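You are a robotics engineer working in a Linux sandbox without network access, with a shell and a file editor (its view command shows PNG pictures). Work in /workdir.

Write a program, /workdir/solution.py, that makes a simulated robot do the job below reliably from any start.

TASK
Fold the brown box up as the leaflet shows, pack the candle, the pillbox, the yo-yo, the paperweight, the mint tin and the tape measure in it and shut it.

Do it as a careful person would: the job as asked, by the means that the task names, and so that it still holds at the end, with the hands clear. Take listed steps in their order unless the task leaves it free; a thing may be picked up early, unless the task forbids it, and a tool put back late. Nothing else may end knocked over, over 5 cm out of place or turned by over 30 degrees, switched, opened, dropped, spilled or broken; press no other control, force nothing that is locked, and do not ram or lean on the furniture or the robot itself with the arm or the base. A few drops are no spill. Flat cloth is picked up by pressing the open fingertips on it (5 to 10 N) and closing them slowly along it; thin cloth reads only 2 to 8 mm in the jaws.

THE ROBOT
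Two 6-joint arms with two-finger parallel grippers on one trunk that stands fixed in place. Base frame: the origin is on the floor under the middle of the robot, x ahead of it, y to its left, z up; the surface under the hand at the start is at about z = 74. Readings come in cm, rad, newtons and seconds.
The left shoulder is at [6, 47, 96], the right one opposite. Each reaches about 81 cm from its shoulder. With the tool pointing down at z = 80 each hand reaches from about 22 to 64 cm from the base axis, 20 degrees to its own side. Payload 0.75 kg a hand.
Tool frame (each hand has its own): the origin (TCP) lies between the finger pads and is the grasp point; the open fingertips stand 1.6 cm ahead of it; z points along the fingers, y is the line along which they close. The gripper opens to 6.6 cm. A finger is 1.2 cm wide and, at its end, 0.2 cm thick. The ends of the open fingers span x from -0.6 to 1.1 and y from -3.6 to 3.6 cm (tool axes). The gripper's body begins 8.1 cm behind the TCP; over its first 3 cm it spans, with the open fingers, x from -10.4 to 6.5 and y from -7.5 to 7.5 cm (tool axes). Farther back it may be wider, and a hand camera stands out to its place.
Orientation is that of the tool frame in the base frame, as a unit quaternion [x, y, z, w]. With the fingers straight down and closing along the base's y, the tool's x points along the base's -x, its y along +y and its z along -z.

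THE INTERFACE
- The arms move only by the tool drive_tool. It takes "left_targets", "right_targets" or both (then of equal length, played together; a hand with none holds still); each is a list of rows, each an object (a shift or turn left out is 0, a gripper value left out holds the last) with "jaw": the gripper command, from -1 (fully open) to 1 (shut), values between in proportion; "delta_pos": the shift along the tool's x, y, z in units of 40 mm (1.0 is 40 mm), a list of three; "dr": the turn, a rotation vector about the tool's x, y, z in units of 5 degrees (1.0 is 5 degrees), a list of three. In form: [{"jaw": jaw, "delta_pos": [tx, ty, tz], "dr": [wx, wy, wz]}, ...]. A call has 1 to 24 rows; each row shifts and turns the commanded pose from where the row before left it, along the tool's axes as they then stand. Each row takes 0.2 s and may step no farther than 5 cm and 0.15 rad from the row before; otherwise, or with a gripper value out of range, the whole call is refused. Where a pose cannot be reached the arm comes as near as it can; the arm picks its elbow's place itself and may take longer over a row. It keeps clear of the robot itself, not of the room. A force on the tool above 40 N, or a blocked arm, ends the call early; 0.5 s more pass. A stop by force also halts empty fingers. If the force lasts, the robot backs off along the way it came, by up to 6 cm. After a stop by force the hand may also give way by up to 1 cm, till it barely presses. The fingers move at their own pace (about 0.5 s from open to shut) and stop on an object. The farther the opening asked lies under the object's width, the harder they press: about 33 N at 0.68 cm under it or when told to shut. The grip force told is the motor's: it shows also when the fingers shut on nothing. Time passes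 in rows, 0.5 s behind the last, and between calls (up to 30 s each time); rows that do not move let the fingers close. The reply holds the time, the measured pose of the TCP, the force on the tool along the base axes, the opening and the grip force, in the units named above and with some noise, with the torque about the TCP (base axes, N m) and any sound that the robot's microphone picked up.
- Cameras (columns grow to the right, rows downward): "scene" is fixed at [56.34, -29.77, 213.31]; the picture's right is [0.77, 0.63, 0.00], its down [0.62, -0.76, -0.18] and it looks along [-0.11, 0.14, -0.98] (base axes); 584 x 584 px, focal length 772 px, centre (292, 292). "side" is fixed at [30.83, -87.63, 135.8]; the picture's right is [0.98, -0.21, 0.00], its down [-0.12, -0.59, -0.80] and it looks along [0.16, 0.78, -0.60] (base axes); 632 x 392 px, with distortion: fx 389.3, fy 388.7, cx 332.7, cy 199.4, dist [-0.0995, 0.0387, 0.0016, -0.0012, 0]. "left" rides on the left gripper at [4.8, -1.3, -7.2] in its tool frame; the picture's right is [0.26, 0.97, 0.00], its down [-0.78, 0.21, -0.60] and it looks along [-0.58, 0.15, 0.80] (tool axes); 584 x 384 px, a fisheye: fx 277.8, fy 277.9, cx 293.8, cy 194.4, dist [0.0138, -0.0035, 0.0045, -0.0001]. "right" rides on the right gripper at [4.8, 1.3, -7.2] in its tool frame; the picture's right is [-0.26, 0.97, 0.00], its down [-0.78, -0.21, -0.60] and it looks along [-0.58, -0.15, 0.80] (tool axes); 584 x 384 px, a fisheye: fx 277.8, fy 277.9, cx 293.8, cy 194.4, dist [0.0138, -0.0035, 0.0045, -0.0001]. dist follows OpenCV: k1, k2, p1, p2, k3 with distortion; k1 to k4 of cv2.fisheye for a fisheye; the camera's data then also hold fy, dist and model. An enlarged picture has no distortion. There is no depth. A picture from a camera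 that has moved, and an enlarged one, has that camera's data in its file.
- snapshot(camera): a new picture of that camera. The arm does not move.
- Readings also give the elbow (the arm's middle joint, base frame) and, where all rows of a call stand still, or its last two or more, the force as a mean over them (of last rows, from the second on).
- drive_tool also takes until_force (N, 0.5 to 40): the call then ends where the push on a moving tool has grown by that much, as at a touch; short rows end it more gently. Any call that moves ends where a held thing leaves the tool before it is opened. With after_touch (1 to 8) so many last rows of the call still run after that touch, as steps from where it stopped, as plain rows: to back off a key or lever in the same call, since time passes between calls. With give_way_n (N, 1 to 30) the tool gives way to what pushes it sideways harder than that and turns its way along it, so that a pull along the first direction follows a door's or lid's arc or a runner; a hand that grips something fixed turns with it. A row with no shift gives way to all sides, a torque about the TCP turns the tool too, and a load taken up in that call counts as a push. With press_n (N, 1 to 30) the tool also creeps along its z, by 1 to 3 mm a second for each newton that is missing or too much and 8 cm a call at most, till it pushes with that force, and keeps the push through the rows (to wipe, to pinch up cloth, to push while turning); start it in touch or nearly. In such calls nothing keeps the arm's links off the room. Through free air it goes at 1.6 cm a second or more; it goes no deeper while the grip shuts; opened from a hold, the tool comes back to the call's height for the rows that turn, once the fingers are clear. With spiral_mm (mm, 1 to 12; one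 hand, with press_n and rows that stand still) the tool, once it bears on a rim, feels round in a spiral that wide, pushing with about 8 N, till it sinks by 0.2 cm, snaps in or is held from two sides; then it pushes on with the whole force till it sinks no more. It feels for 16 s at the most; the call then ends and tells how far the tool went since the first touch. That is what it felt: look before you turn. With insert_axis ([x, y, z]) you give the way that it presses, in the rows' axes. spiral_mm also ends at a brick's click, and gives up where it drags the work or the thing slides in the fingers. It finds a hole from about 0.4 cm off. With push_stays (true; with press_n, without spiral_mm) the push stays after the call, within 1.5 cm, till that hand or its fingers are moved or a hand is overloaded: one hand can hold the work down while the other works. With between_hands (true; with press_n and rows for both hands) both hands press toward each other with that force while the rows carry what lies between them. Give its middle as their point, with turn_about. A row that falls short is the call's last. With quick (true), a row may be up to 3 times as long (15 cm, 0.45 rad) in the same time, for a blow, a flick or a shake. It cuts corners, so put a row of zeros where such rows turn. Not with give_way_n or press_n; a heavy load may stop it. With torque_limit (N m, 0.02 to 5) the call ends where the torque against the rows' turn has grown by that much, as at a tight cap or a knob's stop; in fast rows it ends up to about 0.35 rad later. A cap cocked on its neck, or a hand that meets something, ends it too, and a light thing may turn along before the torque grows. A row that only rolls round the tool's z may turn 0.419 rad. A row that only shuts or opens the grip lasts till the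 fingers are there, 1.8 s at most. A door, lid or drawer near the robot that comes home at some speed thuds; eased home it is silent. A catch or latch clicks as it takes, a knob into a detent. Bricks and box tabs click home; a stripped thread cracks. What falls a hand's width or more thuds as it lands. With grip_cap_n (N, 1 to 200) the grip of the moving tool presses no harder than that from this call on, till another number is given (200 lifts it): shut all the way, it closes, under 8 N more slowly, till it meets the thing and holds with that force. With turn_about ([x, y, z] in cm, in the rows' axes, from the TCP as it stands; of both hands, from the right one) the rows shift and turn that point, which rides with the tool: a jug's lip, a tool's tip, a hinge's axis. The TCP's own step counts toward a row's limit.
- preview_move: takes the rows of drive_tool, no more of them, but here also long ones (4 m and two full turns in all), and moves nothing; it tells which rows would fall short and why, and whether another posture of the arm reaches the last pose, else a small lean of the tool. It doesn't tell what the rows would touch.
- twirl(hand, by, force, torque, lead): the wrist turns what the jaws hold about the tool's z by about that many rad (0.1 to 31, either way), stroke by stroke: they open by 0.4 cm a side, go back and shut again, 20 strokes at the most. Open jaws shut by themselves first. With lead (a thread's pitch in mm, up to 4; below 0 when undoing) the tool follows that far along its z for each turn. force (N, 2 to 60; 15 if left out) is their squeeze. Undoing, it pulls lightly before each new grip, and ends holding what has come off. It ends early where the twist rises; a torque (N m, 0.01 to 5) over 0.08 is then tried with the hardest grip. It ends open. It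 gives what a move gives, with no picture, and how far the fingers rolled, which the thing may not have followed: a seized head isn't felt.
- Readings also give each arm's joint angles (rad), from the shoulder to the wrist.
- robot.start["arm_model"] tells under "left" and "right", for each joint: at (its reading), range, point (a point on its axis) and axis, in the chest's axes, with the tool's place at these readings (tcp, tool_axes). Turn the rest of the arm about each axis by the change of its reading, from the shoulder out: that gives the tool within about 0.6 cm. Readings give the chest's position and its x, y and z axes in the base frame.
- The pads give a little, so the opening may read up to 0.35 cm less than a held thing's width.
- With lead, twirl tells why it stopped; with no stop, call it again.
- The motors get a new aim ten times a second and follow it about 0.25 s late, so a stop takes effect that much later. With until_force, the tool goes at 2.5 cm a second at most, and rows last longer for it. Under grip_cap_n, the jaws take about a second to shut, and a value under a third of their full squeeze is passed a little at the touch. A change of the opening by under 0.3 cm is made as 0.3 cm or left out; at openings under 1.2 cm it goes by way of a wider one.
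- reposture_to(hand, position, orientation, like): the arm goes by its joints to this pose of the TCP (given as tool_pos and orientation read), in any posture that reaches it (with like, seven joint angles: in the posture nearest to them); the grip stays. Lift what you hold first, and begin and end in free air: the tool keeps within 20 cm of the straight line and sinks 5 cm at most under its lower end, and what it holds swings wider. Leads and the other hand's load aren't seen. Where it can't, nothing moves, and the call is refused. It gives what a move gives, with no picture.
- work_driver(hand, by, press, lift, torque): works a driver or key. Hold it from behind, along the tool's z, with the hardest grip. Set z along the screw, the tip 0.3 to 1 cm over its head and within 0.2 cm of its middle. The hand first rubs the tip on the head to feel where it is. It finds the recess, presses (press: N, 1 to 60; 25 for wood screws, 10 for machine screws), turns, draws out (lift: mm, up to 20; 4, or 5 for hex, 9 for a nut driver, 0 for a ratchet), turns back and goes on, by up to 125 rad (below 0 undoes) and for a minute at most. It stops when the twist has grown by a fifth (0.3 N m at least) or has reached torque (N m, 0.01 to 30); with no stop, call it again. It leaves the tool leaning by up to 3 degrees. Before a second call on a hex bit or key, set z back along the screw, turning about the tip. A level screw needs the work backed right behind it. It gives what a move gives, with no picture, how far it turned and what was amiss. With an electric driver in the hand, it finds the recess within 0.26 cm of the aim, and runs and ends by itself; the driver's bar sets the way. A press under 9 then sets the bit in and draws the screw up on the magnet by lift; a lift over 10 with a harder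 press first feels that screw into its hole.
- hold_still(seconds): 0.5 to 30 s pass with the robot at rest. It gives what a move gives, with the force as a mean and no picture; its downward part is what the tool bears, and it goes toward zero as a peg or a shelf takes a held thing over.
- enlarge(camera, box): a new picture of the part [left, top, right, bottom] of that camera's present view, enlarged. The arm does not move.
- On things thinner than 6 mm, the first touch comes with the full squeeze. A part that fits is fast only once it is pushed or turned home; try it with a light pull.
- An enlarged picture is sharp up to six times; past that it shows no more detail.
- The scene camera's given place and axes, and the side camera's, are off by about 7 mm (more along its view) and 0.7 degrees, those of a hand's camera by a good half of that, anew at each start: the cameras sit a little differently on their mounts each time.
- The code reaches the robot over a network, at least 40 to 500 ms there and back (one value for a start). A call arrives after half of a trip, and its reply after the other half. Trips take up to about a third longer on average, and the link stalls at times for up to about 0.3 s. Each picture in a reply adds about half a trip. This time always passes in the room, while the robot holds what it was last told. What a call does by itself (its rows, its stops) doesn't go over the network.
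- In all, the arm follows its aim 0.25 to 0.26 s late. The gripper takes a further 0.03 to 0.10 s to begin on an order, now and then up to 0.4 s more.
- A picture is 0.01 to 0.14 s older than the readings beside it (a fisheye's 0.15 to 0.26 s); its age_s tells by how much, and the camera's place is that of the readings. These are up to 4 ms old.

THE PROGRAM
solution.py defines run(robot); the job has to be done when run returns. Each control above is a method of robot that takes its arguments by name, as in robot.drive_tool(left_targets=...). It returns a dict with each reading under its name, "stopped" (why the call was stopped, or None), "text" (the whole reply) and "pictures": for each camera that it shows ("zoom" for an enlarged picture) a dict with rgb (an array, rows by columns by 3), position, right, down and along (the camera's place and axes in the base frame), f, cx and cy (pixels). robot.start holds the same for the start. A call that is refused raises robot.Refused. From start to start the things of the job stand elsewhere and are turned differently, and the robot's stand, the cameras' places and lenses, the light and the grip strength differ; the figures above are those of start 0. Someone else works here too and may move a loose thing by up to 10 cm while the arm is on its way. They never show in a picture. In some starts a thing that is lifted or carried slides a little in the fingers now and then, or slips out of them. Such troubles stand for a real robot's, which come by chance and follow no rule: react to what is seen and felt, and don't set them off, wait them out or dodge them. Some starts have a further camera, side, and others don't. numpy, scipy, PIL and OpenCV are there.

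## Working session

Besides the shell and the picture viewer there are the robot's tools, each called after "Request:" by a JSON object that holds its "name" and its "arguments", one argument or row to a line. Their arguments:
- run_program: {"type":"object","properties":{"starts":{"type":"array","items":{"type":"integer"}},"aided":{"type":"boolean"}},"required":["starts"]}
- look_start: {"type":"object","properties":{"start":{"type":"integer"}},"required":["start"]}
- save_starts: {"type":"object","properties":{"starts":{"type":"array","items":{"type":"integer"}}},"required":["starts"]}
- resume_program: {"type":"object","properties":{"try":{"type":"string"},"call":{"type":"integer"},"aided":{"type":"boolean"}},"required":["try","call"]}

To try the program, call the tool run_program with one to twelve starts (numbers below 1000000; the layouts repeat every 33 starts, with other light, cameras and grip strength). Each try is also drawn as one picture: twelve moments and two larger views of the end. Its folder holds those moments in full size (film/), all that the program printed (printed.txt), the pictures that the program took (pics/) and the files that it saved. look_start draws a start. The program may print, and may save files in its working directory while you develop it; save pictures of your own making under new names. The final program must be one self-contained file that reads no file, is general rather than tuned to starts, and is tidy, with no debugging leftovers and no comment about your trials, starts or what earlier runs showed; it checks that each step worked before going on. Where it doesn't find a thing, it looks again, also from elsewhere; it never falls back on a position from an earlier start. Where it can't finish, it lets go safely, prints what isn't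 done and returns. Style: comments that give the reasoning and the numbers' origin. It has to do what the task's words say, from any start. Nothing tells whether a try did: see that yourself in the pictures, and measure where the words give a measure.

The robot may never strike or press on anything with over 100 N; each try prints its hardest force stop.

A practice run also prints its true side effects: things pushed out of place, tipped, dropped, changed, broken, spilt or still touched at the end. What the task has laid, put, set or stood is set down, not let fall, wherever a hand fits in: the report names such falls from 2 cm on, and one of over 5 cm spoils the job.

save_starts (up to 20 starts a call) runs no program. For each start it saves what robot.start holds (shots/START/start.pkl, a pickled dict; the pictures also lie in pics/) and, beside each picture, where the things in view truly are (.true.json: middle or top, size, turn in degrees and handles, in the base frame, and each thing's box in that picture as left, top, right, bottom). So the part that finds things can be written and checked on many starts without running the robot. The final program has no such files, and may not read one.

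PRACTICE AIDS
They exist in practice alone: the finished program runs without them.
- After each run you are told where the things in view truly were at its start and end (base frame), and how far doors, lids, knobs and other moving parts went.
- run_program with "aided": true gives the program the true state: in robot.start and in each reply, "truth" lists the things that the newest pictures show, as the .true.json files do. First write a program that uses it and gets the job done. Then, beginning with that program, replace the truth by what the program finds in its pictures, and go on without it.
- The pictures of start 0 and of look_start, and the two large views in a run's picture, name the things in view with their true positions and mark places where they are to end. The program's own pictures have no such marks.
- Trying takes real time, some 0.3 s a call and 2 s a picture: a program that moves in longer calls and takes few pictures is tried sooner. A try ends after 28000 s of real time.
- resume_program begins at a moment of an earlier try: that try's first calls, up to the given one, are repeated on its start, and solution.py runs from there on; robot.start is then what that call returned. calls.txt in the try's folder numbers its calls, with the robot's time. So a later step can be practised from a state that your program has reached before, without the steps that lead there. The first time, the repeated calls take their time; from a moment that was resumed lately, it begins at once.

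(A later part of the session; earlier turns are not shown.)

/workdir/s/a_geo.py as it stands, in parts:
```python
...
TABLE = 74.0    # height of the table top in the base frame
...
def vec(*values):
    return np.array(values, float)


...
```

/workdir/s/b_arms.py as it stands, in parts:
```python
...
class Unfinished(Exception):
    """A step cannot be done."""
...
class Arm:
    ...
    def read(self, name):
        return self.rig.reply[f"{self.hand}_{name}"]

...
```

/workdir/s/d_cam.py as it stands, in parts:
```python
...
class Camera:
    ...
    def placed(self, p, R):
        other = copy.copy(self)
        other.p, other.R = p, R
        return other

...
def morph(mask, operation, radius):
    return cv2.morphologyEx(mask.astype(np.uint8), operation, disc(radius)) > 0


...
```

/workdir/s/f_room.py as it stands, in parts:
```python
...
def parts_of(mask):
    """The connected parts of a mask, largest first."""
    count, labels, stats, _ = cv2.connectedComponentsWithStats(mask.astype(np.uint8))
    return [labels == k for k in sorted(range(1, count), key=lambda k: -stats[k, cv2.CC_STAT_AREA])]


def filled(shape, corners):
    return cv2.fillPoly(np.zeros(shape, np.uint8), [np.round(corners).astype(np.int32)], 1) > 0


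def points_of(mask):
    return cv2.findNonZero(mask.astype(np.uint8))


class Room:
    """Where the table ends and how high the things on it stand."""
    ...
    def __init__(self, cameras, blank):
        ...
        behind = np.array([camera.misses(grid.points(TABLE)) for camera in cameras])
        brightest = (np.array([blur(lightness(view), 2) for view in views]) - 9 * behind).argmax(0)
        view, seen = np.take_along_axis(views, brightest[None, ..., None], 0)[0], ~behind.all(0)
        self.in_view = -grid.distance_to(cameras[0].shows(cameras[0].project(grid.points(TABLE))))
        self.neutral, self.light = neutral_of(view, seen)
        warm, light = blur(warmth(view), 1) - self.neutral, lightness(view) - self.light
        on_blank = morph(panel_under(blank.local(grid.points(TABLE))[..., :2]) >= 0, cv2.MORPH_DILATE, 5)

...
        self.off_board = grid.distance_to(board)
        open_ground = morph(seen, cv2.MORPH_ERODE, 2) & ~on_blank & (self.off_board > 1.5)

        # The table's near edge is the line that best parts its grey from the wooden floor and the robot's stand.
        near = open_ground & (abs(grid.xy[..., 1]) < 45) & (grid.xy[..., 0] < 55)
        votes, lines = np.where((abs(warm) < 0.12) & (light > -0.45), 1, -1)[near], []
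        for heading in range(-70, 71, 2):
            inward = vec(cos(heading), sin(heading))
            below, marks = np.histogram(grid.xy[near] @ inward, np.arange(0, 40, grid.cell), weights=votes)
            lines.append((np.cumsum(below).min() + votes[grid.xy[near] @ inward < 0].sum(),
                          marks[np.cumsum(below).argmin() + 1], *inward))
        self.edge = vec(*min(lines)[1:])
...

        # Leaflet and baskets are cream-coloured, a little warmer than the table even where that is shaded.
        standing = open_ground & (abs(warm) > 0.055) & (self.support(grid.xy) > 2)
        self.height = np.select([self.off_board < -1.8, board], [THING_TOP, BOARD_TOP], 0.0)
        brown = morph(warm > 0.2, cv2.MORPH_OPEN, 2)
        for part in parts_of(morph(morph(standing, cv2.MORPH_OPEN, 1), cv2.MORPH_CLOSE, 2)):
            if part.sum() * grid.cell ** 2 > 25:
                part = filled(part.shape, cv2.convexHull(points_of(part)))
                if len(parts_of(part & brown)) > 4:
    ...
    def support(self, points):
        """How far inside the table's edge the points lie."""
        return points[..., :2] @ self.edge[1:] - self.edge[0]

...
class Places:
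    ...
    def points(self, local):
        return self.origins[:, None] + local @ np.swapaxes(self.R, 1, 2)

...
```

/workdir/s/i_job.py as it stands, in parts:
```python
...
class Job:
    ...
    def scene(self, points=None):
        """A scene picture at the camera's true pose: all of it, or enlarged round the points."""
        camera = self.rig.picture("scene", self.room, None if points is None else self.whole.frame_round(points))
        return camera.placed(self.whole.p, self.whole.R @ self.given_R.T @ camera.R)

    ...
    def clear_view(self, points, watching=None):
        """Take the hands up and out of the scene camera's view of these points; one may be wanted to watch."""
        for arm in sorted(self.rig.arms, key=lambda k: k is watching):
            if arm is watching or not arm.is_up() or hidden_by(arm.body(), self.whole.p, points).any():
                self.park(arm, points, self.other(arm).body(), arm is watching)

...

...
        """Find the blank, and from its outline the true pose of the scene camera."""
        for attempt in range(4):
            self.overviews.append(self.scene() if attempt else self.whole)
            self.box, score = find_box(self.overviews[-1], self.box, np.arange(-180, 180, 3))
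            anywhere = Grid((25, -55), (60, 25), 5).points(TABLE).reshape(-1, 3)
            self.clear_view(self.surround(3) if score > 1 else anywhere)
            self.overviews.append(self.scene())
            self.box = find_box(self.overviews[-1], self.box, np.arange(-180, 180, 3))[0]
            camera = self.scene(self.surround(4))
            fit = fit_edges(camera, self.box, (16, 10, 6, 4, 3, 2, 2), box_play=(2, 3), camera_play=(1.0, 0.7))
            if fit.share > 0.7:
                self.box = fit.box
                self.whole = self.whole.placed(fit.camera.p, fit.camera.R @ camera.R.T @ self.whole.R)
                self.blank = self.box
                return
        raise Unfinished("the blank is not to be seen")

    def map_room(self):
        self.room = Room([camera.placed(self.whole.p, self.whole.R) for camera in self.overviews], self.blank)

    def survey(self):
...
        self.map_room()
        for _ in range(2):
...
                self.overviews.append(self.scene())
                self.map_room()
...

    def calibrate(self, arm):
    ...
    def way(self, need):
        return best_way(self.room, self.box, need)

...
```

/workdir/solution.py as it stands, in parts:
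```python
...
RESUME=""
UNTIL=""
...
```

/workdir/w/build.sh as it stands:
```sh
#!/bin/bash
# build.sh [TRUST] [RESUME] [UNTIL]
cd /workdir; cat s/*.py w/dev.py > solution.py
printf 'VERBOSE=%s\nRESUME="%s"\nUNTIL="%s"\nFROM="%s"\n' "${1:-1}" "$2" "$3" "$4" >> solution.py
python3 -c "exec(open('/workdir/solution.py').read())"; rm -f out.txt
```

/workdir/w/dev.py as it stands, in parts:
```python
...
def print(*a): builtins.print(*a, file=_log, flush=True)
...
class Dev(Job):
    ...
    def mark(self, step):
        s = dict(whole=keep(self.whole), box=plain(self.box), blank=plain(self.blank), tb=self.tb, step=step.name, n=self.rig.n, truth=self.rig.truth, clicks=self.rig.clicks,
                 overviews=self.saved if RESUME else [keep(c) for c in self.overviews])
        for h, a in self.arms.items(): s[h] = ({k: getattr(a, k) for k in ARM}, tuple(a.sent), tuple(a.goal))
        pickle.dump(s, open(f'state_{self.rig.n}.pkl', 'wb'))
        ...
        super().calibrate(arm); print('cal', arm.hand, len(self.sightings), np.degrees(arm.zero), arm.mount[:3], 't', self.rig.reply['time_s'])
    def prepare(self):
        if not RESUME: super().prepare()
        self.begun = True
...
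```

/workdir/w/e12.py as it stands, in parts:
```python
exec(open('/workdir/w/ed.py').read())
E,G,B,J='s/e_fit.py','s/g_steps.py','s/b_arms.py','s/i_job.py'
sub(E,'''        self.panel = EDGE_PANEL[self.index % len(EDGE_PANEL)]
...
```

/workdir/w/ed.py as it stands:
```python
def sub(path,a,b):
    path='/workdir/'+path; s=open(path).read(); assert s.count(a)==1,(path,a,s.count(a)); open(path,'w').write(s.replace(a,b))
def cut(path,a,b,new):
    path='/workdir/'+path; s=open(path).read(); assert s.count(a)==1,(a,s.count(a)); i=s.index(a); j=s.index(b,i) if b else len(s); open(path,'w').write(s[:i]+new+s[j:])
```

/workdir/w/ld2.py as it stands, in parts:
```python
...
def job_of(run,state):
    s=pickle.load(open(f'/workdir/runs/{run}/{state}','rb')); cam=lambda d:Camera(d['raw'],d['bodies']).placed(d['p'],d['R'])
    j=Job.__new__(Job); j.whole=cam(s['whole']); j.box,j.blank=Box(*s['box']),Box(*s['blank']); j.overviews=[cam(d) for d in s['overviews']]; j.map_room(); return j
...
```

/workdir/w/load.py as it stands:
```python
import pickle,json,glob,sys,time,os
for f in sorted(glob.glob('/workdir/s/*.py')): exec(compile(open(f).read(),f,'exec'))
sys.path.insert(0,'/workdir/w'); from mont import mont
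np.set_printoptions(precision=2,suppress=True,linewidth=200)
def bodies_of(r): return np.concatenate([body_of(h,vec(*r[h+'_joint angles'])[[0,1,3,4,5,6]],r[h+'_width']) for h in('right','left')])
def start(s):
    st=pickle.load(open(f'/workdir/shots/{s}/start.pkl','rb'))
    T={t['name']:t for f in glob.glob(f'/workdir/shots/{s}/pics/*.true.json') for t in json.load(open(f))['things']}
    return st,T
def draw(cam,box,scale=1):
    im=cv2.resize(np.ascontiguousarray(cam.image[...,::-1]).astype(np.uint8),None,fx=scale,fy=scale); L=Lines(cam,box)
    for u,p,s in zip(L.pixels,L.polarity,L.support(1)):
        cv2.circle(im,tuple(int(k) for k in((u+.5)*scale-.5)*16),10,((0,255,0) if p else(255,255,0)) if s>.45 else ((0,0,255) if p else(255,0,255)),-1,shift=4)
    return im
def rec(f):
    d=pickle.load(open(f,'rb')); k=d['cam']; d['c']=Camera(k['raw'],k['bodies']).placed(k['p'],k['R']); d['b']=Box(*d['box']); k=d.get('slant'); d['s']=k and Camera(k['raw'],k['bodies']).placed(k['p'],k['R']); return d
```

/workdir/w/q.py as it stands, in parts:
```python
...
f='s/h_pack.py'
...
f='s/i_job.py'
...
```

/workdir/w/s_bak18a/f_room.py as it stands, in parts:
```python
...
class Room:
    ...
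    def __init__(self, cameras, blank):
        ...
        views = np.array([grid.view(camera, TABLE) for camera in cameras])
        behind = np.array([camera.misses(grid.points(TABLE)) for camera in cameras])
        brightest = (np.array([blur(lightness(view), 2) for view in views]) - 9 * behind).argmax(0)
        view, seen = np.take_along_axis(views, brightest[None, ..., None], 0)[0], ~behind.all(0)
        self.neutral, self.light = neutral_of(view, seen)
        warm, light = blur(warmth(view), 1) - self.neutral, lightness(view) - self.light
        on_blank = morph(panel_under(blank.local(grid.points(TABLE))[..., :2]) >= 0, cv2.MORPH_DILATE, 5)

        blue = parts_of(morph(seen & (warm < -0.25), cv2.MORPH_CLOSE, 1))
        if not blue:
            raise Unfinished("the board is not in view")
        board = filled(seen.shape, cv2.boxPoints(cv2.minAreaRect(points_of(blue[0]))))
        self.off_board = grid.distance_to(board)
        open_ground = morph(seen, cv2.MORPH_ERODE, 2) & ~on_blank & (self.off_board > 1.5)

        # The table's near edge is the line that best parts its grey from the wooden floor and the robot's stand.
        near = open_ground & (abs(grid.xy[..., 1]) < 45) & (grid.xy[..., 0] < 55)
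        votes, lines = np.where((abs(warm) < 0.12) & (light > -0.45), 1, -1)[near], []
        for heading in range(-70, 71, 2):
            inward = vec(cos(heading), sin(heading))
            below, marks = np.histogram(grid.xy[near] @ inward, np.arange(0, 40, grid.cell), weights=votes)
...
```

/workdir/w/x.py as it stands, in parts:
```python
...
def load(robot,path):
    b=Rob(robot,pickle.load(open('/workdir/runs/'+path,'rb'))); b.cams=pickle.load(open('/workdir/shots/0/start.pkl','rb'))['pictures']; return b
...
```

```bash
cd /workdir; cat > /tmp/e.py <<'EOF'
exec(open('/workdir/w/ed.py').read())
sub('s/f_room.py','''        blue = parts_of(morph(seen & (warm < -0.25), cv2.MORPH_CLOSE, 1))
        if not blue:
            raise Unfinished("the board is not in view")
        board = filled(seen.shape, cv2.boxPoints(cv2.minAreaRect(points_of(blue[0]))))
''','''        # The board is dark blue throughout, unlike the shaded folds of a light blue cloth.
        blue = [part for part in parts_of(morph(seen & (warm < -0.25), cv2.MORPH_CLOSE, 1))
                if np.percentile(light[part], 90) < -0.12]
        board = filled(seen.shape, cv2.boxPoints(cv2.minAreaRect(points_of(blue[0])))) if blue else seen & False
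''')
sub('s/f_room.py','''        self.edge = vec(*min(lines)[1:])
''','''        self.edge = vec(*min(lines)[1:])
        in_reach = (abs(grid.xy - (48, -5)) < (22, 55)).all(-1) & (self.in_view > 0) & (self.support(grid.xy) > 2)
        self.hidden = grid.points(TABLE)[in_reach & ~seen][::12]
''')
sub('s/i_job.py','''                self.blank = self.box
                self.map_room()
                return
        raise Unfinished("the blank is not to be seen")

    def map_room(self):
        self.room = Room([camera.placed(self.whole.p, self.whole.R) for camera in self.overviews], self.blank)
''','''                self.blank = self.box
                return
        raise Unfinished("the blank is not to be seen")

    def map_room(self):
        self.room = Room([camera.placed(self.whole.p, self.whole.R) for camera in self.overviews], self.blank)

    def survey(self):
        """Map the table; where the arms have hidden a part of it in every picture, they make way."""
        self.find_blank()
        self.map_room()
        for _ in range(2):
            if len(self.room.hidden) > 5:
                self.clear_view(self.room.hidden)
                self.overviews.append(self.scene())
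                self.map_room()
        if self.room.off_board.min() > -3:
            raise Unfinished("the board with the things is not to be seen")
''')
sub('s/i_job.py','''    def survey(self):
        """Find the blank, and from''','''    def find_blank(self):
        """Find the blank, and from''')
EOF
python3 /tmp/e.py
cat > w/t38.py <<'EOF'
exec(open("/workdir/w/ld2.py").read())
for d in sorted(glob.glob('/workdir/runs/102_*')+glob.glob('/workdir/runs/098_*')+glob.glob('/workdir/runs/090_*')):
    run=os.path.basename(d); st=sorted(glob.glob(d+'/state_*.pkl'),key=lambda f:int(f.split('_')[-1][:-4]))
    if not st: continue
    j=job_of(run,os.path.basename(st[0])); r=j.room
    print(run,len(j.overviews),'board area',round((r.off_board<0).sum()*.16),'min',r.off_board.min().round(1),'hidden',len(r.hidden),r.hidden.mean(0)[:2].round() if len(r.hidden) else '')
EOF
python3 w/t38.py
```

```text
090_start20 2 board area 546 min -9.7 hidden 0 
090_start21 2 board area 545 min -9.6 hidden 108 [46. 45.]
090_start22 2 board area 555 min -10.0 hidden 95 [43. 45.]
090_start23 2 board area 546 min -9.8 hidden 84 [54. 45.]
090_start24 2 board area 545 min -9.6 hidden 58 [44. 46.]
090_start25 2 board area 546 min -9.6 hidden 49 [54. 46.]
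090_start26 2 board area 542 min -9.7 hidden 149 [50. 44.]
090_start27 2 board area 538 min -9.7 hidden 44 [38. 29.]
090_start28 2 board area 564 min -10.0 hidden 353 [49. 19.]
090_start29 2 board area 548 min -9.8 hidden 259 [55. 38.]
090_start30 2 board area 538 min -9.6 hidden 121 [52. 45.]
090_start31 2 board area 538 min -9.6 hidden 85 [34.  1.]
098_start101 2 board area 564 min -10.0 hidden 111 [48. 45.]
098_start103 2 board area 553 min -9.8 hidden 130 [32. 37.]
098_start107 2 board area 545 min -9.6 hidden 517 [48. 35.]
098_start109 2 board area 543 min -9.7 hidden 8 [53. 48.]
098_start112 2 board area 554 min -9.8 hidden 7 [53. 49.]
098_start115 2 board area 552 min -9.9 hidden 218 [52. 43.]
098_start116 2 board area 545 min -9.8 hidden 2 [41. 50.]
098_start120 2 board area 526 min -9.6 hidden 84 [56. 45.]
098_start123 2 board area 545 min -9.6 hidden 107 [46. 45.]
098_start130 2 board area 534 min -9.6 hidden 340 [46. 39.]
098_start32 2 board area 541 min -9.8 hidden 0 
098_start99 2 board area 545 min -9.6 hidden 192 [57. 41.]
102_start131 2 board area 541 min -9.8 hidden 19 [44. 48.]
102_start133 2 board area 553 min -10.0 hidden 81 [32. 35.]
102_start137 2 board area 542 min -9.6 hidden 219 [51. 42.]
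102_start138 2 board area 549 min -9.8 hidden 311 [56. 40.]
102_start139 2 board area 552 min -10.0 hidden 46 [51. 47.]
102_start141 2 board area 546 min -9.6 hidden 13 [28. 47.]
102_start143 2 board area 552 min -10.0 hidden 298 [55. 40.]
102_start144 2 board area 544 min -9.8 hidden 11 [ 44. -59.]
102_start146 2 board area 538 min -9.6 hidden 0 
102_start147 2 board area 555 min -10.0 hidden 120 [61. 43.]
102_start150 2 board area 400 min -9.6 hidden 239 [40.  9.]
102_start151 2 board area 466 min -8.4 hidden 296 [43. 30.]
```

```bash
cd /workdir; cat > /tmp/e.py <<'EOF'
exec(open('/workdir/w/ed.py').read())
sub('w/dev.py','''    def prepare(self):
        if not RESUME''','''    def survey(self):
        super().survey(); r = self.room
        print('survey', len(self.overviews), 'board', round((r.off_board < 0).sum() * .16), r.grid.xy[r.off_board < 0].mean(0).round(), 'hidden', len(r.hidden), r.hidden.mean(0)[:2].round() if len(r.hidden) else '', 't', self.rig.reply['time_s'])
        if UNTIL == 'survey': self.mark(self.steps[0]); raise SystemExit
    def prepare(self):
        if not RESUME''')
EOF
python3 /tmp/e.py; w/build.sh 1 "" "survey" ""; python3 - <<'EOF'
exec(open('/workdir/w/load.py').read())
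for n in range(33):
    st,T=start(n); b=[v for k,v in T.items() if 'board' in k]
    print(n,[(np.round(k['centre'][:2]),round(k['yaw'])) for k in b], [(k,np.round(v['centre'][:2])) for k,v in T.items() if 'basket' in k or 'leaflet' in k])
EOF
```

```text
0 [(array([43., 18.]), -90)] []
1 [(array([43., 20.]), 95)] []
2 [] []
3 [] []
4 [(array([43., 13.]), -84)] []
5 [(array([43., 18.]), -89)] []
6 [(array([44., 19.]), -98)] [('towel basket', array([64., 49.]))]
7 [(array([44., 21.]), -92)] [('towel basket', array([64., 49.]))]
8 [(array([44., 19.]), -88)] []
9 [] []
10 [(array([43., 18.]), -88)] []
11 [(array([44., 11.]), -88)] []
12 [(array([53., 10.]), -81)] []
13 [] []
14 [(array([44., 24.]), -90)] []
15 [(array([42., 18.]), -176)] []
16 [] []
17 [(array([36., 32.]), 176)] []
18 [(array([49.,  9.]), -88)] []
19 [(array([41., 16.]), 172)] []
20 [] []
21 [(array([44., 22.]), 0)] []
22 [(array([43., 19.]), -92)] []
23 [(array([40., 14.]), -98)] []
24 [(array([59., 25.]), 90)] []
25 [(array([40., 22.]), -91)] []
26 [(array([43., 20.]), 179)] []
27 [] []
28 [(array([44., 18.]), -86)] []
29 [(array([43., 13.]), -87)] []
30 [(array([42., 17.]), 90)] []
31 [] []
32 [] []
```

Request:
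{"name": "run_program", "arguments": {
  "starts": [151,150,28,107,130,3]
}}

```text
start 151: the program ran to its end; ended at 12 s after 6 calls; force stops 0; side effects: none; picture: runs/103_start151/film.png
truly, at the start (base frame, cm): brown box middle [43.5, -23.3, 74.1], turned -172.0 degrees; candle middle [46.6, 24.4, 76.2], turned 172.0 degrees; brown box inside top [43.6, -23.5, 74.3], turned -172.0 degrees; pillbox middle [37.6, 25.6, 75.8], turned 172.0 degrees; yo-yo middle [45.4, 15.5, 76.2], turned 172.0 degrees; paperweight middle [36.4, 16.7, 75.9], turned 172.0 degrees; mint tin middle [44.2, 6.6, 75.7], turned 172.0 degrees; tape measure middle [35.3, 8.0, 75.7], turned 172.0 degrees; blue kit board middle [40.9, 16.1, 74.4], turned 172.0 degrees; brown box right front ear middle [29.7, -14.0, 74.1], turned to -0.0 degrees (shut 90.0, open 0.0); brown box inner wall middle [41.3, -7.5, 74.1], turned to 0.0 degrees (shut 90.0, open 0.0); brown box wall top middle [41.6, -10.0, 74.1], turned to -0.0 degrees (shut 90.0, open 0.0); brown box front wall middle [42.0, -12.5, 74.1], turned to -0.0 degrees (shut 90.0, open 0.0); brown box right side middle [31.3, -25.1, 74.1], turned to 0.0 degrees (shut 90.0, open 0.0); towel basket middle [68.5, 39.0, 77.5], turned -90.0 degrees; brown box left front ear middle [54.2, -10.5, 74.1], turned to -0.0 degrees (shut 90.0, open 0.0)
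truly, at the end (base frame, cm): brown box middle [43.5, -23.3, 74.1], turned -172.0 degrees; candle middle [46.6, 24.4, 76.2], turned 172.0 degrees; brown box inside top [43.6, -23.5, 74.3], turned -172.0 degrees; pillbox middle [37.6, 25.6, 75.8], turned 172.0 degrees; yo-yo middle [45.4, 15.5, 76.2], turned 172.0 degrees; paperweight middle [36.4, 16.7, 75.9], turned 172.0 degrees; mint tin middle [44.2, 6.6, 75.7], turned 172.0 degrees; tape measure middle [35.3, 8.0, 75.7], turned 172.0 degrees; brown box right side middle [31.3, -25.1, 74.1], turned to 0.0 degrees (shut 90.0, open 0.0); brown box right front ear middle [29.7, -14.0, 74.1], turned to -0.0 degrees (shut 90.0, open 0.0); brown box right back ear middle [32.8, -35.9, 74.1], turned to 0.0 degrees (shut 90.0, open 0.0); blue kit board middle [40.9, 16.1, 74.4], turned 172.0 degrees; brown box front wall middle [42.0, -12.5, 74.1], turned to -0.0 degrees (shut 90.0, open 0.0); brown box back wall middle [45.1, -34.2, 74.1], turned to -0.0 degrees (shut 90.0, open 0.0); brown box wall top middle [41.6, -10.0, 74.1], turned to -0.0 degrees (shut 90.0, open 0.0); brown box inner wall middle [41.3, -7.5, 74.1], turned to 0.0 degrees (shut 90.0, open 0.0)
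truly, parts that move: brown box right front ear turns from 90 (shut) to 0 (open) degrees: -0 at the start, -0 to -0 on the way, -0 at the end; brown box inner wall turns from 90 (shut) to 0 (open) degrees: 0 at the start, 0 to 0 on the way, 0 at the end; brown box wall top turns from 90 (shut) to 0 (open) degrees: -0 at the start, -0 to -0 on the way, -0 at the end; brown box front wall turns from 90 (shut) to 0 (open) degrees: -0 at the start, -0 to -0 on the way, -0 at the end; brown box right side turns from 90 (shut) to 0 (open) degrees: 0 at the start, 0 to 0 on the way, 0 at the end; brown box left front ear turns from 90 (shut) to 0 (open) degrees: -0 at the start, -0 to -0 on the way, -0 at the end; brown box right back ear turns from 90 (shut) to 0 (open) degrees: 0 at the start, 0 to 0 on the way, 0 at the end; brown box back wall turns from 90 (shut) to 0 (open) degrees: -0 at the start, -0 to -0 on the way, -0 at the end

start 150: the program ran to its end; ended at 13 s after 7 calls; force stops 0; side effects: none; picture: runs/103_start150/film.png
truly, at the start (base frame, cm): brown box middle [47.3, -24.5, 74.1], turned -165.0 degrees; candle middle [39.4, 13.2, 76.2], turned -88.0 degrees; brown box inside top [47.3, -24.7, 74.3], turned -165.0 degrees; pillbox middle [39.7, 4.2, 75.8], turned -88.0 degrees; yo-yo middle [48.4, 13.5, 76.2], turned -88.0 degrees; paperweight middle [48.7, 4.5, 75.9], turned -88.0 degrees; mint tin middle [57.4, 13.8, 75.7], turned -88.0 degrees; tape measure middle [57.5, 4.8, 75.7], turned -88.0 degrees; brown box right side middle [35.3, -27.8, 74.1], turned to 0.0 degrees (shut 90.0, open 0.0); brown box right front ear middle [32.4, -17.1, 74.1], turned to -0.0 degrees (shut 90.0, open 0.0); brown box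 front wall middle [44.4, -14.0, 74.1], turned to -0.0 degrees (shut 90.0, open 0.0); brown box wall top middle [43.7, -11.5, 74.1], turned to -0.0 degrees (shut 90.0, open 0.0); brown box right back ear middle [38.2, -38.3, 74.1], turned to 0.0 degrees (shut 90.0, open 0.0); blue kit board middle [48.6, 9.0, 74.4], turned -88.0 degrees; brown box inner wall middle [43.0, -9.1, 74.1], turned to 0.0 degrees (shut 90.0, open 0.0); brown box back wall middle [50.2, -35.1, 74.1], turned to -0.0 degrees (shut 90.0, open 0.0)
truly, at the end (base frame, cm): brown box middle [47.3, -24.5, 74.1], turned -165.0 degrees; candle middle [39.4, 13.2, 76.2], turned -88.0 degrees; brown box inside top [47.3, -24.7, 74.3], turned -165.0 degrees; pillbox middle [39.7, 4.2, 75.8], turned -88.0 degrees; yo-yo middle [48.4, 13.5, 76.2], turned -88.0 degrees; paperweight middle [48.7, 4.5, 75.9], turned -88.0 degrees; mint tin middle [57.4, 13.8, 75.7], turned -88.0 degrees; tape measure middle [57.5, 4.8, 75.7], turned -88.0 degrees; brown box right lid wing middle [42.0, -48.4, 74.1], turned to 0.0 degrees (shut 90.0, open 0.0); brown box right back ear middle [38.2, -38.3, 74.1], turned to 0.0 degrees (shut 90.0, open 0.0); brown box lid flap middle [55.6, -54.7, 74.1], turned to 0.0 degrees (shut 90.0, open 0.0); brown box lid middle [53.0, -45.1, 74.1], turned to 0.0 degrees (shut 90.0, open 0.0); brown box back wall middle [50.2, -35.1, 74.1], turned to -0.0 degrees (shut 90.0, open 0.0); brown box right side middle [35.3, -27.8, 74.1], turned to 0.0 degrees (shut 90.0, open 0.0); brown box left lid wing middle [64.1, -42.3, 74.1], turned to 0.0 degrees (shut 90.0, open 0.0); towel basket middle [68.5, 39.0, 77.5], turned -90.0 degrees
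truly, parts that move: brown box right side turns from 90 (shut) to 0 (open) degrees: 0 at the start, 0 to 0 on the way, 0 at the end; brown box right front ear turns from 90 (shut) to 0 (open) degrees: -0 at the start, -0 to -0 on the way, -0 at the end; brown box front wall turns from 90 (shut) to 0 (open) degrees: -0 at the start, -0 to -0 on the way, -0 at the end; brown box wall top turns from 90 (shut) to 0 (open) degrees: -0 at the start, -0 to -0 on the way, -0 at the end; brown box right back ear turns from 90 (shut) to 0 (open) degrees: 0 at the start, 0 to 0 on the way, 0 at the end; brown box inner wall turns from 90 (shut) to 0 (open) degrees: 0 at the start, 0 to 0 on the way, 0 at the end; brown box back wall turns from 90 (shut) to 0 (open) degrees: -0 at the start, -0 to -0 on the way, -0 at the end; brown box right lid wing turns from 90 (shut) to 0 (open) degrees: 0 at the start, 0 to 0 on the way, 0 at the end

start 28: the program ran to its end; ended at 19 s after 7 calls; force stops 0; side effects: none; picture: runs/103_start28/film.png
truly, at the start (base frame, cm): brown box middle [43.4, -14.2, 74.1], turned -169.0 degrees; candle middle [34.4, 22.3, 76.2], turned -86.0 degrees; brown box inside top [43.4, -14.3, 74.3], turned -169.0 degrees; pillbox middle [35.0, 13.3, 75.8], turned -86.0 degrees; yo-yo middle [43.3, 22.9, 76.2], turned -86.0 degrees; paperweight middle [44.0, 14.0, 75.9], turned -86.0 degrees; mint tin middle [52.3, 23.6, 75.7], turned -86.0 degrees; tape measure middle [52.7, 14.6, 75.7], turned -86.0 degrees; blue kit board middle [43.7, 18.4, 74.4], turned -86.0 degrees; brown box right front ear middle [29.1, -5.5, 74.1], turned to -0.0 degrees (shut 90.0, open 0.0); brown box front wall middle [41.3, -3.4, 74.1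], turned to -0.0 degrees (shut 90.0, open 0.0); brown box right side middle [31.2, -16.5, 74.1], turned to 0.0 degrees (shut 90.0, open 0.0); brown box wall top middle [40.8, -0.9, 74.1], turned to -0.0 degrees (shut 90.0, open 0.0); brown box inner wall middle [40.4, 1.6, 74.1], turned to 0.0 degrees (shut 90.0, open 0.0); brown box right back ear middle [33.3, -27.2, 74.1], turned to 0.0 degrees (shut 90.0, open 0.0); brown box back wall middle [45.4, -24.9, 74.1], turned to -0.0 degrees (shut 90.0, open 0.0)
truly, at the end (base frame, cm): brown box middle [43.4, -14.2, 74.1], turned -169.0 degrees; candle middle [34.4, 22.3, 76.2], turned -86.0 degrees; brown box inside top [43.4, -14.3, 74.3], turned -169.0 degrees; pillbox middle [35.0, 13.3, 75.8], turned -86.0 degrees; yo-yo middle [43.3, 22.9, 76.2], turned -86.0 degrees; paperweight middle [44.0, 14.0, 75.9], turned -86.0 degrees; mint tin middle [52.3, 23.6, 75.7], turned -86.0 degrees; tape measure middle [52.7, 14.6, 75.7], turned -86.0 degrees; brown box right lid wing middle [36.2, -37.6, 74.1], turned to 0.0 degrees (shut 90.0, open 0.0); brown box lid flap middle [49.3, -44.9, 74.1], turned to 0.0 degrees (shut 90.0, open 0.0); brown box lid middle [47.4, -35.1, 74.1], turned to 0.0 degrees (shut 90.0, open 0.0); brown box right back ear middle [33.3, -27.2, 74.1], turned to 0.0 degrees (shut 90.0, open 0.0); towel basket middle [63.5, 49.0, 77.5], turned -90.0 degrees; dishtowel middle [66.2, 47.7, 76.5], its own corners [[66.6, 60.6, 74.5], [59.3, 46.8, 74.7], [72.2, 36.1, 74.5], [72.6, 49.0, 76.1]], 22% lying open; brown box back wall middle [45.4, -24.9, 74.1], turned to -0.0 degrees (shut 90.0, open 0.0); blue kit board middle [43.7, 18.4, 74.4], turned -86.0 degrees
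truly, parts that move: brown box right front ear turns from 90 (shut) to 0 (open) degrees: -0 at the start, -0 to -0 on the way, -0 at the end; brown box front wall turns from 90 (shut) to 0 (open) degrees: -0 at the start, -0 to -0 on the way, -0 at the end; brown box right side turns from 90 (shut) to 0 (open) degrees: 0 at the start, 0 to 0 on the way, 0 at the end; brown box wall top turns from 90 (shut) to 0 (open) degrees: -0 at the start, -0 to -0 on the way, -0 at the end; brown box inner wall turns from 90 (shut) to 0 (open) degrees: 0 at the start, 0 to 0 on the way, 0 at the end; brown box right back ear turns from 90 (shut) to 0 (open) degrees: 0 at the start, 0 to 0 on the way, 0 at the end; brown box back wall turns from 90 (shut) to 0 (open) degrees: -0 at the start, -0 to -0 on the way, -0 at the end; brown box right lid wing turns from 90 (shut) to 0 (open) degrees: 0 at the start, 0 to 0 on the way, 0 at the end

start 107: the program ran to its end; ended at 13 s after 6 calls; force stops 0; side effects: none; picture: runs/103_start107/film.png
truly, at the start (base frame, cm): brown box middle [46.0, -13.5, 74.1], turned -178.0 degrees; candle middle [34.8, 23.3, 76.2], turned -88.0 degrees; brown box inside top [46.0, -13.7, 74.3], turned -178.0 degrees; pillbox middle [35.2, 14.3, 75.8], turned -88.0 degrees; yo-yo middle [43.8, 23.7, 76.2], turned -88.0 degrees; paperweight middle [44.2, 14.7, 75.9], turned -88.0 degrees; mint tin middle [52.8, 24.1, 75.7], turned -88.0 degrees; tape measure middle [52.9, 15.1, 75.7], turned -88.0 degrees; blue kit board middle [44.0, 19.2, 74.4], turned -88.0 degrees; brown box right side middle [33.6, -13.8, 74.1], turned to 0.0 degrees (shut 90.0, open 0.0); brown box right front ear middle [33.3, -2.7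, 74.1], turned to -0.0 degrees (shut 90.0, open 0.0); brown box right back ear middle [33.9, -24.7, 74.1], turned to 0.0 degrees (shut 90.0, open 0.0); brown box front wall middle [45.7, -2.6, 74.1], turned to -0.0 degrees (shut 90.0, open 0.0); brown box inner wall middle [45.6, 2.5, 74.1], turned to 0.0 degrees (shut 90.0, open 0.0); brown box wall top middle [45.6, 0.0, 74.1], turned to -0.0 degrees (shut 90.0, open 0.0); brown box back wall middle [46.3, -24.4, 74.1], turned to -0.0 degrees (shut 90.0, open 0.0)
truly, at the end (base frame, cm): brown box middle [46.0, -13.5, 74.1], turned -178.0 degrees; candle middle [34.8, 23.3, 76.2], turned -88.0 degrees; brown box inside top [46.0, -13.7, 74.3], turned -178.0 degrees; pillbox middle [35.2, 14.3, 75.8], turned -88.0 degrees; yo-yo middle [43.8, 23.7, 76.2], turned -88.0 degrees; paperweight middle [44.2, 14.7, 75.9], turned -88.0 degrees; mint tin middle [52.8, 24.1, 75.7], turned -88.0 degrees; tape measure middle [52.9, 15.1, 75.7], turned -88.0 degrees; brown box lid flap middle [46.8, -44.8, 74.1], turned to 0.0 degrees (shut 90.0, open 0.0); brown box right lid wing middle [35.1, -35.4, 74.1], turned to 0.0 degrees (shut 90.0, open 0.0); brown box lid middle [46.6, -34.8, 74.1], turned to 0.0 degrees (shut 90.0, open 0.0); blue kit board middle [44.0, 19.2, 74.4], turned -88.0 degrees; brown box left lid wing middle [58.0, -34.8, 74.1], turned to 0.0 degrees (shut 90.0, open 0.0); brown box right back ear middle [33.9, -24.7, 74.1], turned to 0.0 degrees (shut 90.0, open 0.0); brown box back wall middle [46.3, -24.4, 74.1], turned to -0.0 degrees (shut 90.0, open 0.0); brown box right front ear middle [33.3, -2.7, 74.1], turned to -0.0 degrees (shut 90.0, open 0.0)
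truly, parts that move: brown box right side turns from 90 (shut) to 0 (open) degrees: 0 at the start, 0 to 0 on the way, 0 at the end; brown box right front ear turns from 90 (shut) to 0 (open) degrees: -0 at the start, -0 to -0 on the way, -0 at the end; brown box right back ear turns from 90 (shut) to 0 (open) degrees: 0 at the start, 0 to 0 on the way, 0 at the end; brown box front wall turns from 90 (shut) to 0 (open) degrees: -0 at the start, -0 to -0 on the way, -0 at the end; brown box inner wall turns from 90 (shut) to 0 (open) degrees: 0 at the start, 0 to 0 on the way, 0 at the end; brown box wall top turns from 90 (shut) to 0 (open) degrees: -0 at the start, -0 to -0 on the way, -0 at the end; brown box back wall turns from 90 (shut) to 0 (open) degrees: -0 at the start, -0 to -0 on the way, -0 at the end; brown box right lid wing turns from 90 (shut) to 0 (open) degrees: 0 at the start, 0 to 0 on the way, 0 at the end

start 130: the program ran to its end; ended at 14 s after 6 calls; force stops 0; side effects: none; picture: runs/103_start130/film.png
truly, at the start (base frame, cm): brown box middle [47.0, -8.6, 74.1], turned -160.0 degrees; candle middle [39.7, 28.4, 76.2], turned -91.0 degrees; brown box inside top [47.1, -8.7, 74.3], turned -160.0 degrees; pillbox middle [39.5, 19.4, 75.8], turned -91.0 degrees; yo-yo middle [48.7, 28.2, 76.2], turned -91.0 degrees; paperweight middle [48.5, 19.2, 75.9], turned -91.0 degrees; mint tin middle [57.7, 28.0, 75.7], turned -91.0 degrees; tape measure middle [57.2, 19.0, 75.7], turned -91.0 degrees; brown box right front ear middle [31.6, -2.2, 74.1], turned to -0.0 degrees (shut 90.0, open 0.0); brown box right side middle [35.3, -12.7, 74.1], turned to 0.0 degrees (shut 90.0, open 0.0); brown box wall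 top middle [42.5, 4.2, 74.1], turned to -0.0 degrees (shut 90.0, open 0.0); brown box front wall middle [43.4, 1.7, 74.1], turned to -0.0 degrees (shut 90.0, open 0.0); brown box inner wall middle [41.6, 6.6, 74.1], turned to 0.0 degrees (shut 90.0, open 0.0); blue kit board middle [48.6, 23.7, 74.4], turned -91.0 degrees; brown box right back ear middle [39.0, -23.0, 74.1], turned to 0.0 degrees (shut 90.0, open 0.0); brown box left front ear middle [55.0, 6.1, 74.1], turned to -0.0 degrees (shut 90.0, open 0.0)
truly, at the end (base frame, cm): brown box middle [47.0, -8.6, 74.1], turned -160.0 degrees; candle middle [39.7, 28.4, 76.2], turned -91.0 degrees; brown box inside top [47.1, -8.7, 74.3], turned -160.0 degrees; pillbox middle [39.5, 19.4, 75.8], turned -91.0 degrees; yo-yo middle [48.7, 28.2, 76.2], turned -91.0 degrees; paperweight middle [48.5, 19.2, 75.9], turned -91.0 degrees; mint tin middle [57.7, 28.0, 75.7], turned -91.0 degrees; tape measure middle [57.2, 19.0, 75.7], turned -91.0 degrees; brown box right back ear middle [39.0, -23.0, 74.1], turned to 0.0 degrees (shut 90.0, open 0.0); brown box right side middle [35.3, -12.7, 74.1], turned to 0.0 degrees (shut 90.0, open 0.0); brown box right lid wing middle [43.5, -32.8, 74.1], turned to 0.0 degrees (shut 90.0, open 0.0); brown box right front ear middle [31.6, -2.2, 74.1], turned to -0.0 degrees (shut 90.0, open 0.0); brown box back wall middle [50.7, -18.9, 74.1], turned to -0.0 degrees (shut 90.0, open 0.0); brown box lid middle [54.1, -28.7, 74.1], turned to 0.0 degrees (shut 90.0, open 0.0); brown box front wall middle [43.4, 1.7, 74.1], turned to -0.0 degrees (shut 90.0, open 0.0); towel basket middle [68.5, 54.0, 77.5], turned -90.0 degrees
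truly, parts that move: brown box right front ear turns from 90 (shut) to 0 (open) degrees: -0 at the start, -0 to -0 on the way, -0 at the end; brown box right side turns from 90 (shut) to 0 (open) degrees: 0 at the start, 0 to 0 on the way, 0 at the end; brown box wall top turns from 90 (shut) to 0 (open) degrees: -0 at the start, -0 to -0 on the way, -0 at the end; brown box front wall turns from 90 (shut) to 0 (open) degrees: -0 at the start, -0 to -0 on the way, -0 at the end; brown box inner wall turns from 90 (shut) to 0 (open) degrees: 0 at the start, 0 to 0 on the way, 0 at the end; brown box right back ear turns from 90 (shut) to 0 (open) degrees: 0 at the start, 0 to 0 on the way, 0 at the end; brown box left front ear turns from 90 (shut) to 0 (open) degrees: -0 at the start, -0 to -0 on the way, -0 at the end; brown box back wall turns from 90 (shut) to 0 (open) degrees: -0 at the start, -0 to -0 on the way, -0 at the end

start 3: the program ran to its end; ended at 18 s after 13 calls; force stops 0; side effects: none; picture: runs/103_start3/film.png
truly, at the start (base frame, cm): brown box middle [27.2, -34.8, 74.1], turned 127.0 degrees; candle middle [52.2, 1.9, 76.2], turned 140.0 degrees; brown box inside top [27.1, -34.9, 74.3], turned 127.0 degrees; pillbox middle [45.3, 7.7, 75.8], turned 140.0 degrees; yo-yo middle [46.4, -5.0, 76.2], turned 140.0 degrees; paperweight middle [39.5, 0.8, 75.9], turned 140.0 degrees; mint tin middle [40.6, -11.8, 75.7], turned 140.0 degrees; tape measure middle [33.8, -5.9, 75.7], turned 140.0 degrees; brown box front wall middle [35.9, -28.2, 74.1], turned to -0.0 degrees (shut 90.0, open 0.0); brown box wall top middle [38.0, -26.7, 74.1], turned to -0.0 degrees (shut 90.0, open 0.0); brown box inner wall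 middle [40.0, -25.2, 74.1], turned to 0.0 degrees (shut 90.0, open 0.0); brown box left front ear middle [43.6, -38.0, 74.1], turned to -0.0 degrees (shut 90.0, open 0.0); brown box right front ear middle [28.7, -18.2, 74.1], turned to -0.0 degrees (shut 90.0, open 0.0); brown box left side middle [34.6, -44.7, 74.1], turned to 0.0 degrees (shut 90.0, open 0.0); brown box right side middle [19.7, -24.9, 74.1], turned to 0.0 degrees (shut 90.0, open 0.0); brown box back wall middle [18.4, -41.4, 74.1], turned to -0.0 degrees (shut 90.0, open 0.0)
truly, at the end (base frame, cm): brown box middle [27.2, -34.8, 74.1], turned 127.0 degrees; candle middle [52.2, 1.9, 76.2], turned 140.0 degrees; brown box inside top [27.1, -34.9, 74.3], turned 127.0 degrees; pillbox middle [45.3, 7.7, 75.8], turned 140.0 degrees; yo-yo middle [46.4, -5.0, 76.2], turned 140.0 degrees; paperweight middle [39.5, 0.8, 75.9], turned 140.0 degrees; mint tin middle [40.6, -11.8, 75.7], turned 140.0 degrees; tape measure middle [33.8, -5.9, 75.7], turned 140.0 degrees; box leaflet middle [50.8, -59.9, 87.3], turned -142.0 degrees; brown box left lid wing middle [16.8, -56.9, 74.1], turned to 0.0 degrees (shut 90.0, open 0.0); brown box left back ear middle [25.9, -51.2, 74.1], turned to 0.0 degrees (shut 90.0, open 0.0); brown box left side middle [34.6, -44.7, 74.1], turned to 0.0 degrees (shut 90.0, open 0.0); blue kit board middle [42.9, -2.1, 74.4], turned 140.0 degrees; brown box lid middle [10.1, -47.6, 74.1], turned to 0.0 degrees (shut 90.0, open 0.0); brown box back wall middle [18.4, -41.4, 74.1], turned to -0.0 degrees (shut 90.0, open 0.0); brown box lid flap middle [2.2, -53.6, 74.1], turned to 0.0 degrees (shut 90.0, open 0.0)
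truly, parts that move: brown box front wall turns from 90 (shut) to 0 (open) degrees: -0 at the start, -0 to -0 on the way, -0 at the end; brown box wall top turns from 90 (shut) to 0 (open) degrees: -0 at the start, -0 to -0 on the way, -0 at the end; brown box inner wall turns from 90 (shut) to 0 (open) degrees: 0 at the start, 0 to 0 on the way, 0 at the end; brown box left front ear turns from 90 (shut) to 0 (open) degrees: -0 at the start, -0 to -0 on the way, -0 at the end; brown box right front ear turns from 90 (shut) to 0 (open) degrees: -0 at the start, -0 to -0 on the way, -0 at the end; brown box left side turns from 90 (shut) to 0 (open) degrees: 0 at the start, 0 to 0 on the way, 0 at the end; brown box right side turns from 90 (shut) to 0 (open) degrees: 0 at the start, 0 to 0 on the way, 0 at the end; brown box back wall turns from 90 (shut) to 0 (open) degrees: -0 at the start, -0 to -0 on the way, -0 at the end
```

```bash
cd /workdir; tail -n 5 runs/103_*/out.txt
```

```text
==> runs/103_start107/out.txt <==
survey 3 board 547 [44. 19.] hidden 4 [36. 31.] t 12.8

==> runs/103_start130/out.txt <==
survey 3 board 545 [49. 25.] hidden 0  t 13.6

==> runs/103_start150/out.txt <==
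survey 3 board 546 [49.  9.] hidden 0  t 13.0

==> runs/103_start151/out.txt <==
survey 3 board 552 [42. 16.] hidden 0  t 12.2

==> runs/103_start28/out.txt <==
survey 3 board 548 [45. 18.] hidden 0  t 18.1

==> runs/103_start3/out.txt <==
Giving up: the blank is not to be seen. Not done: folding the far side, folding the near side, turning the near front ear in, turning the near back ear in, turning the far back ear in, turning the far front ear in, folding the wall top, raising the front wall, rolling the inner wall into its slots, folding the far wing, folding the near wing, folding the tuck, squaring the back ears, raising the back wall, packing the candle, the pillbox, the yo-yo, the paperweight, the mint tin, the tape measure, shutting the lid.
```

View /workdir/runs/103_start3/film.png

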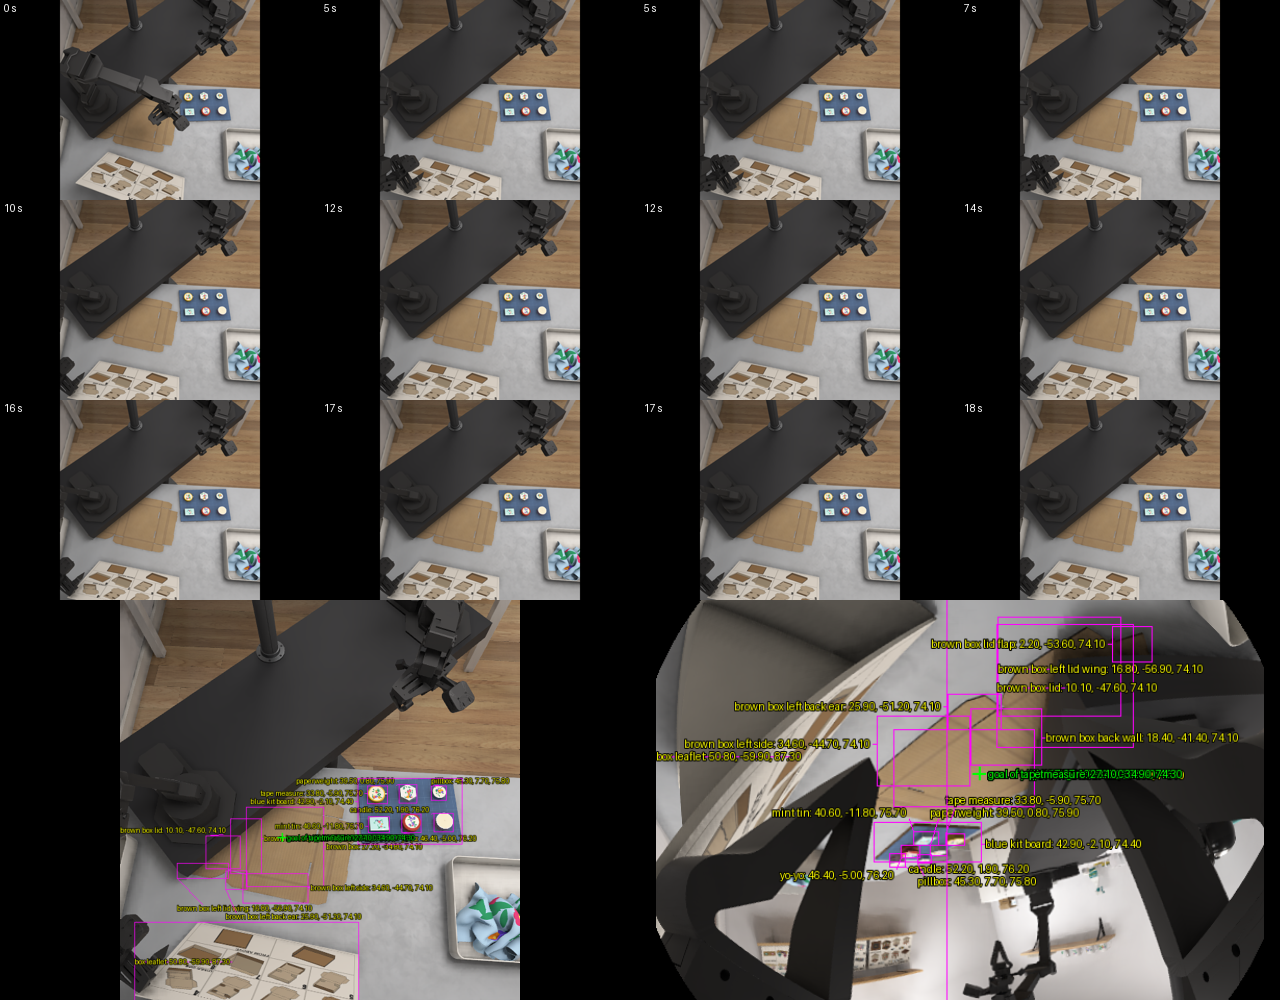

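```bash
cd /workdir; cp -r s w/s_bak19a; w/build.sh 1 "" "" ""
```

```text
(no output)
```

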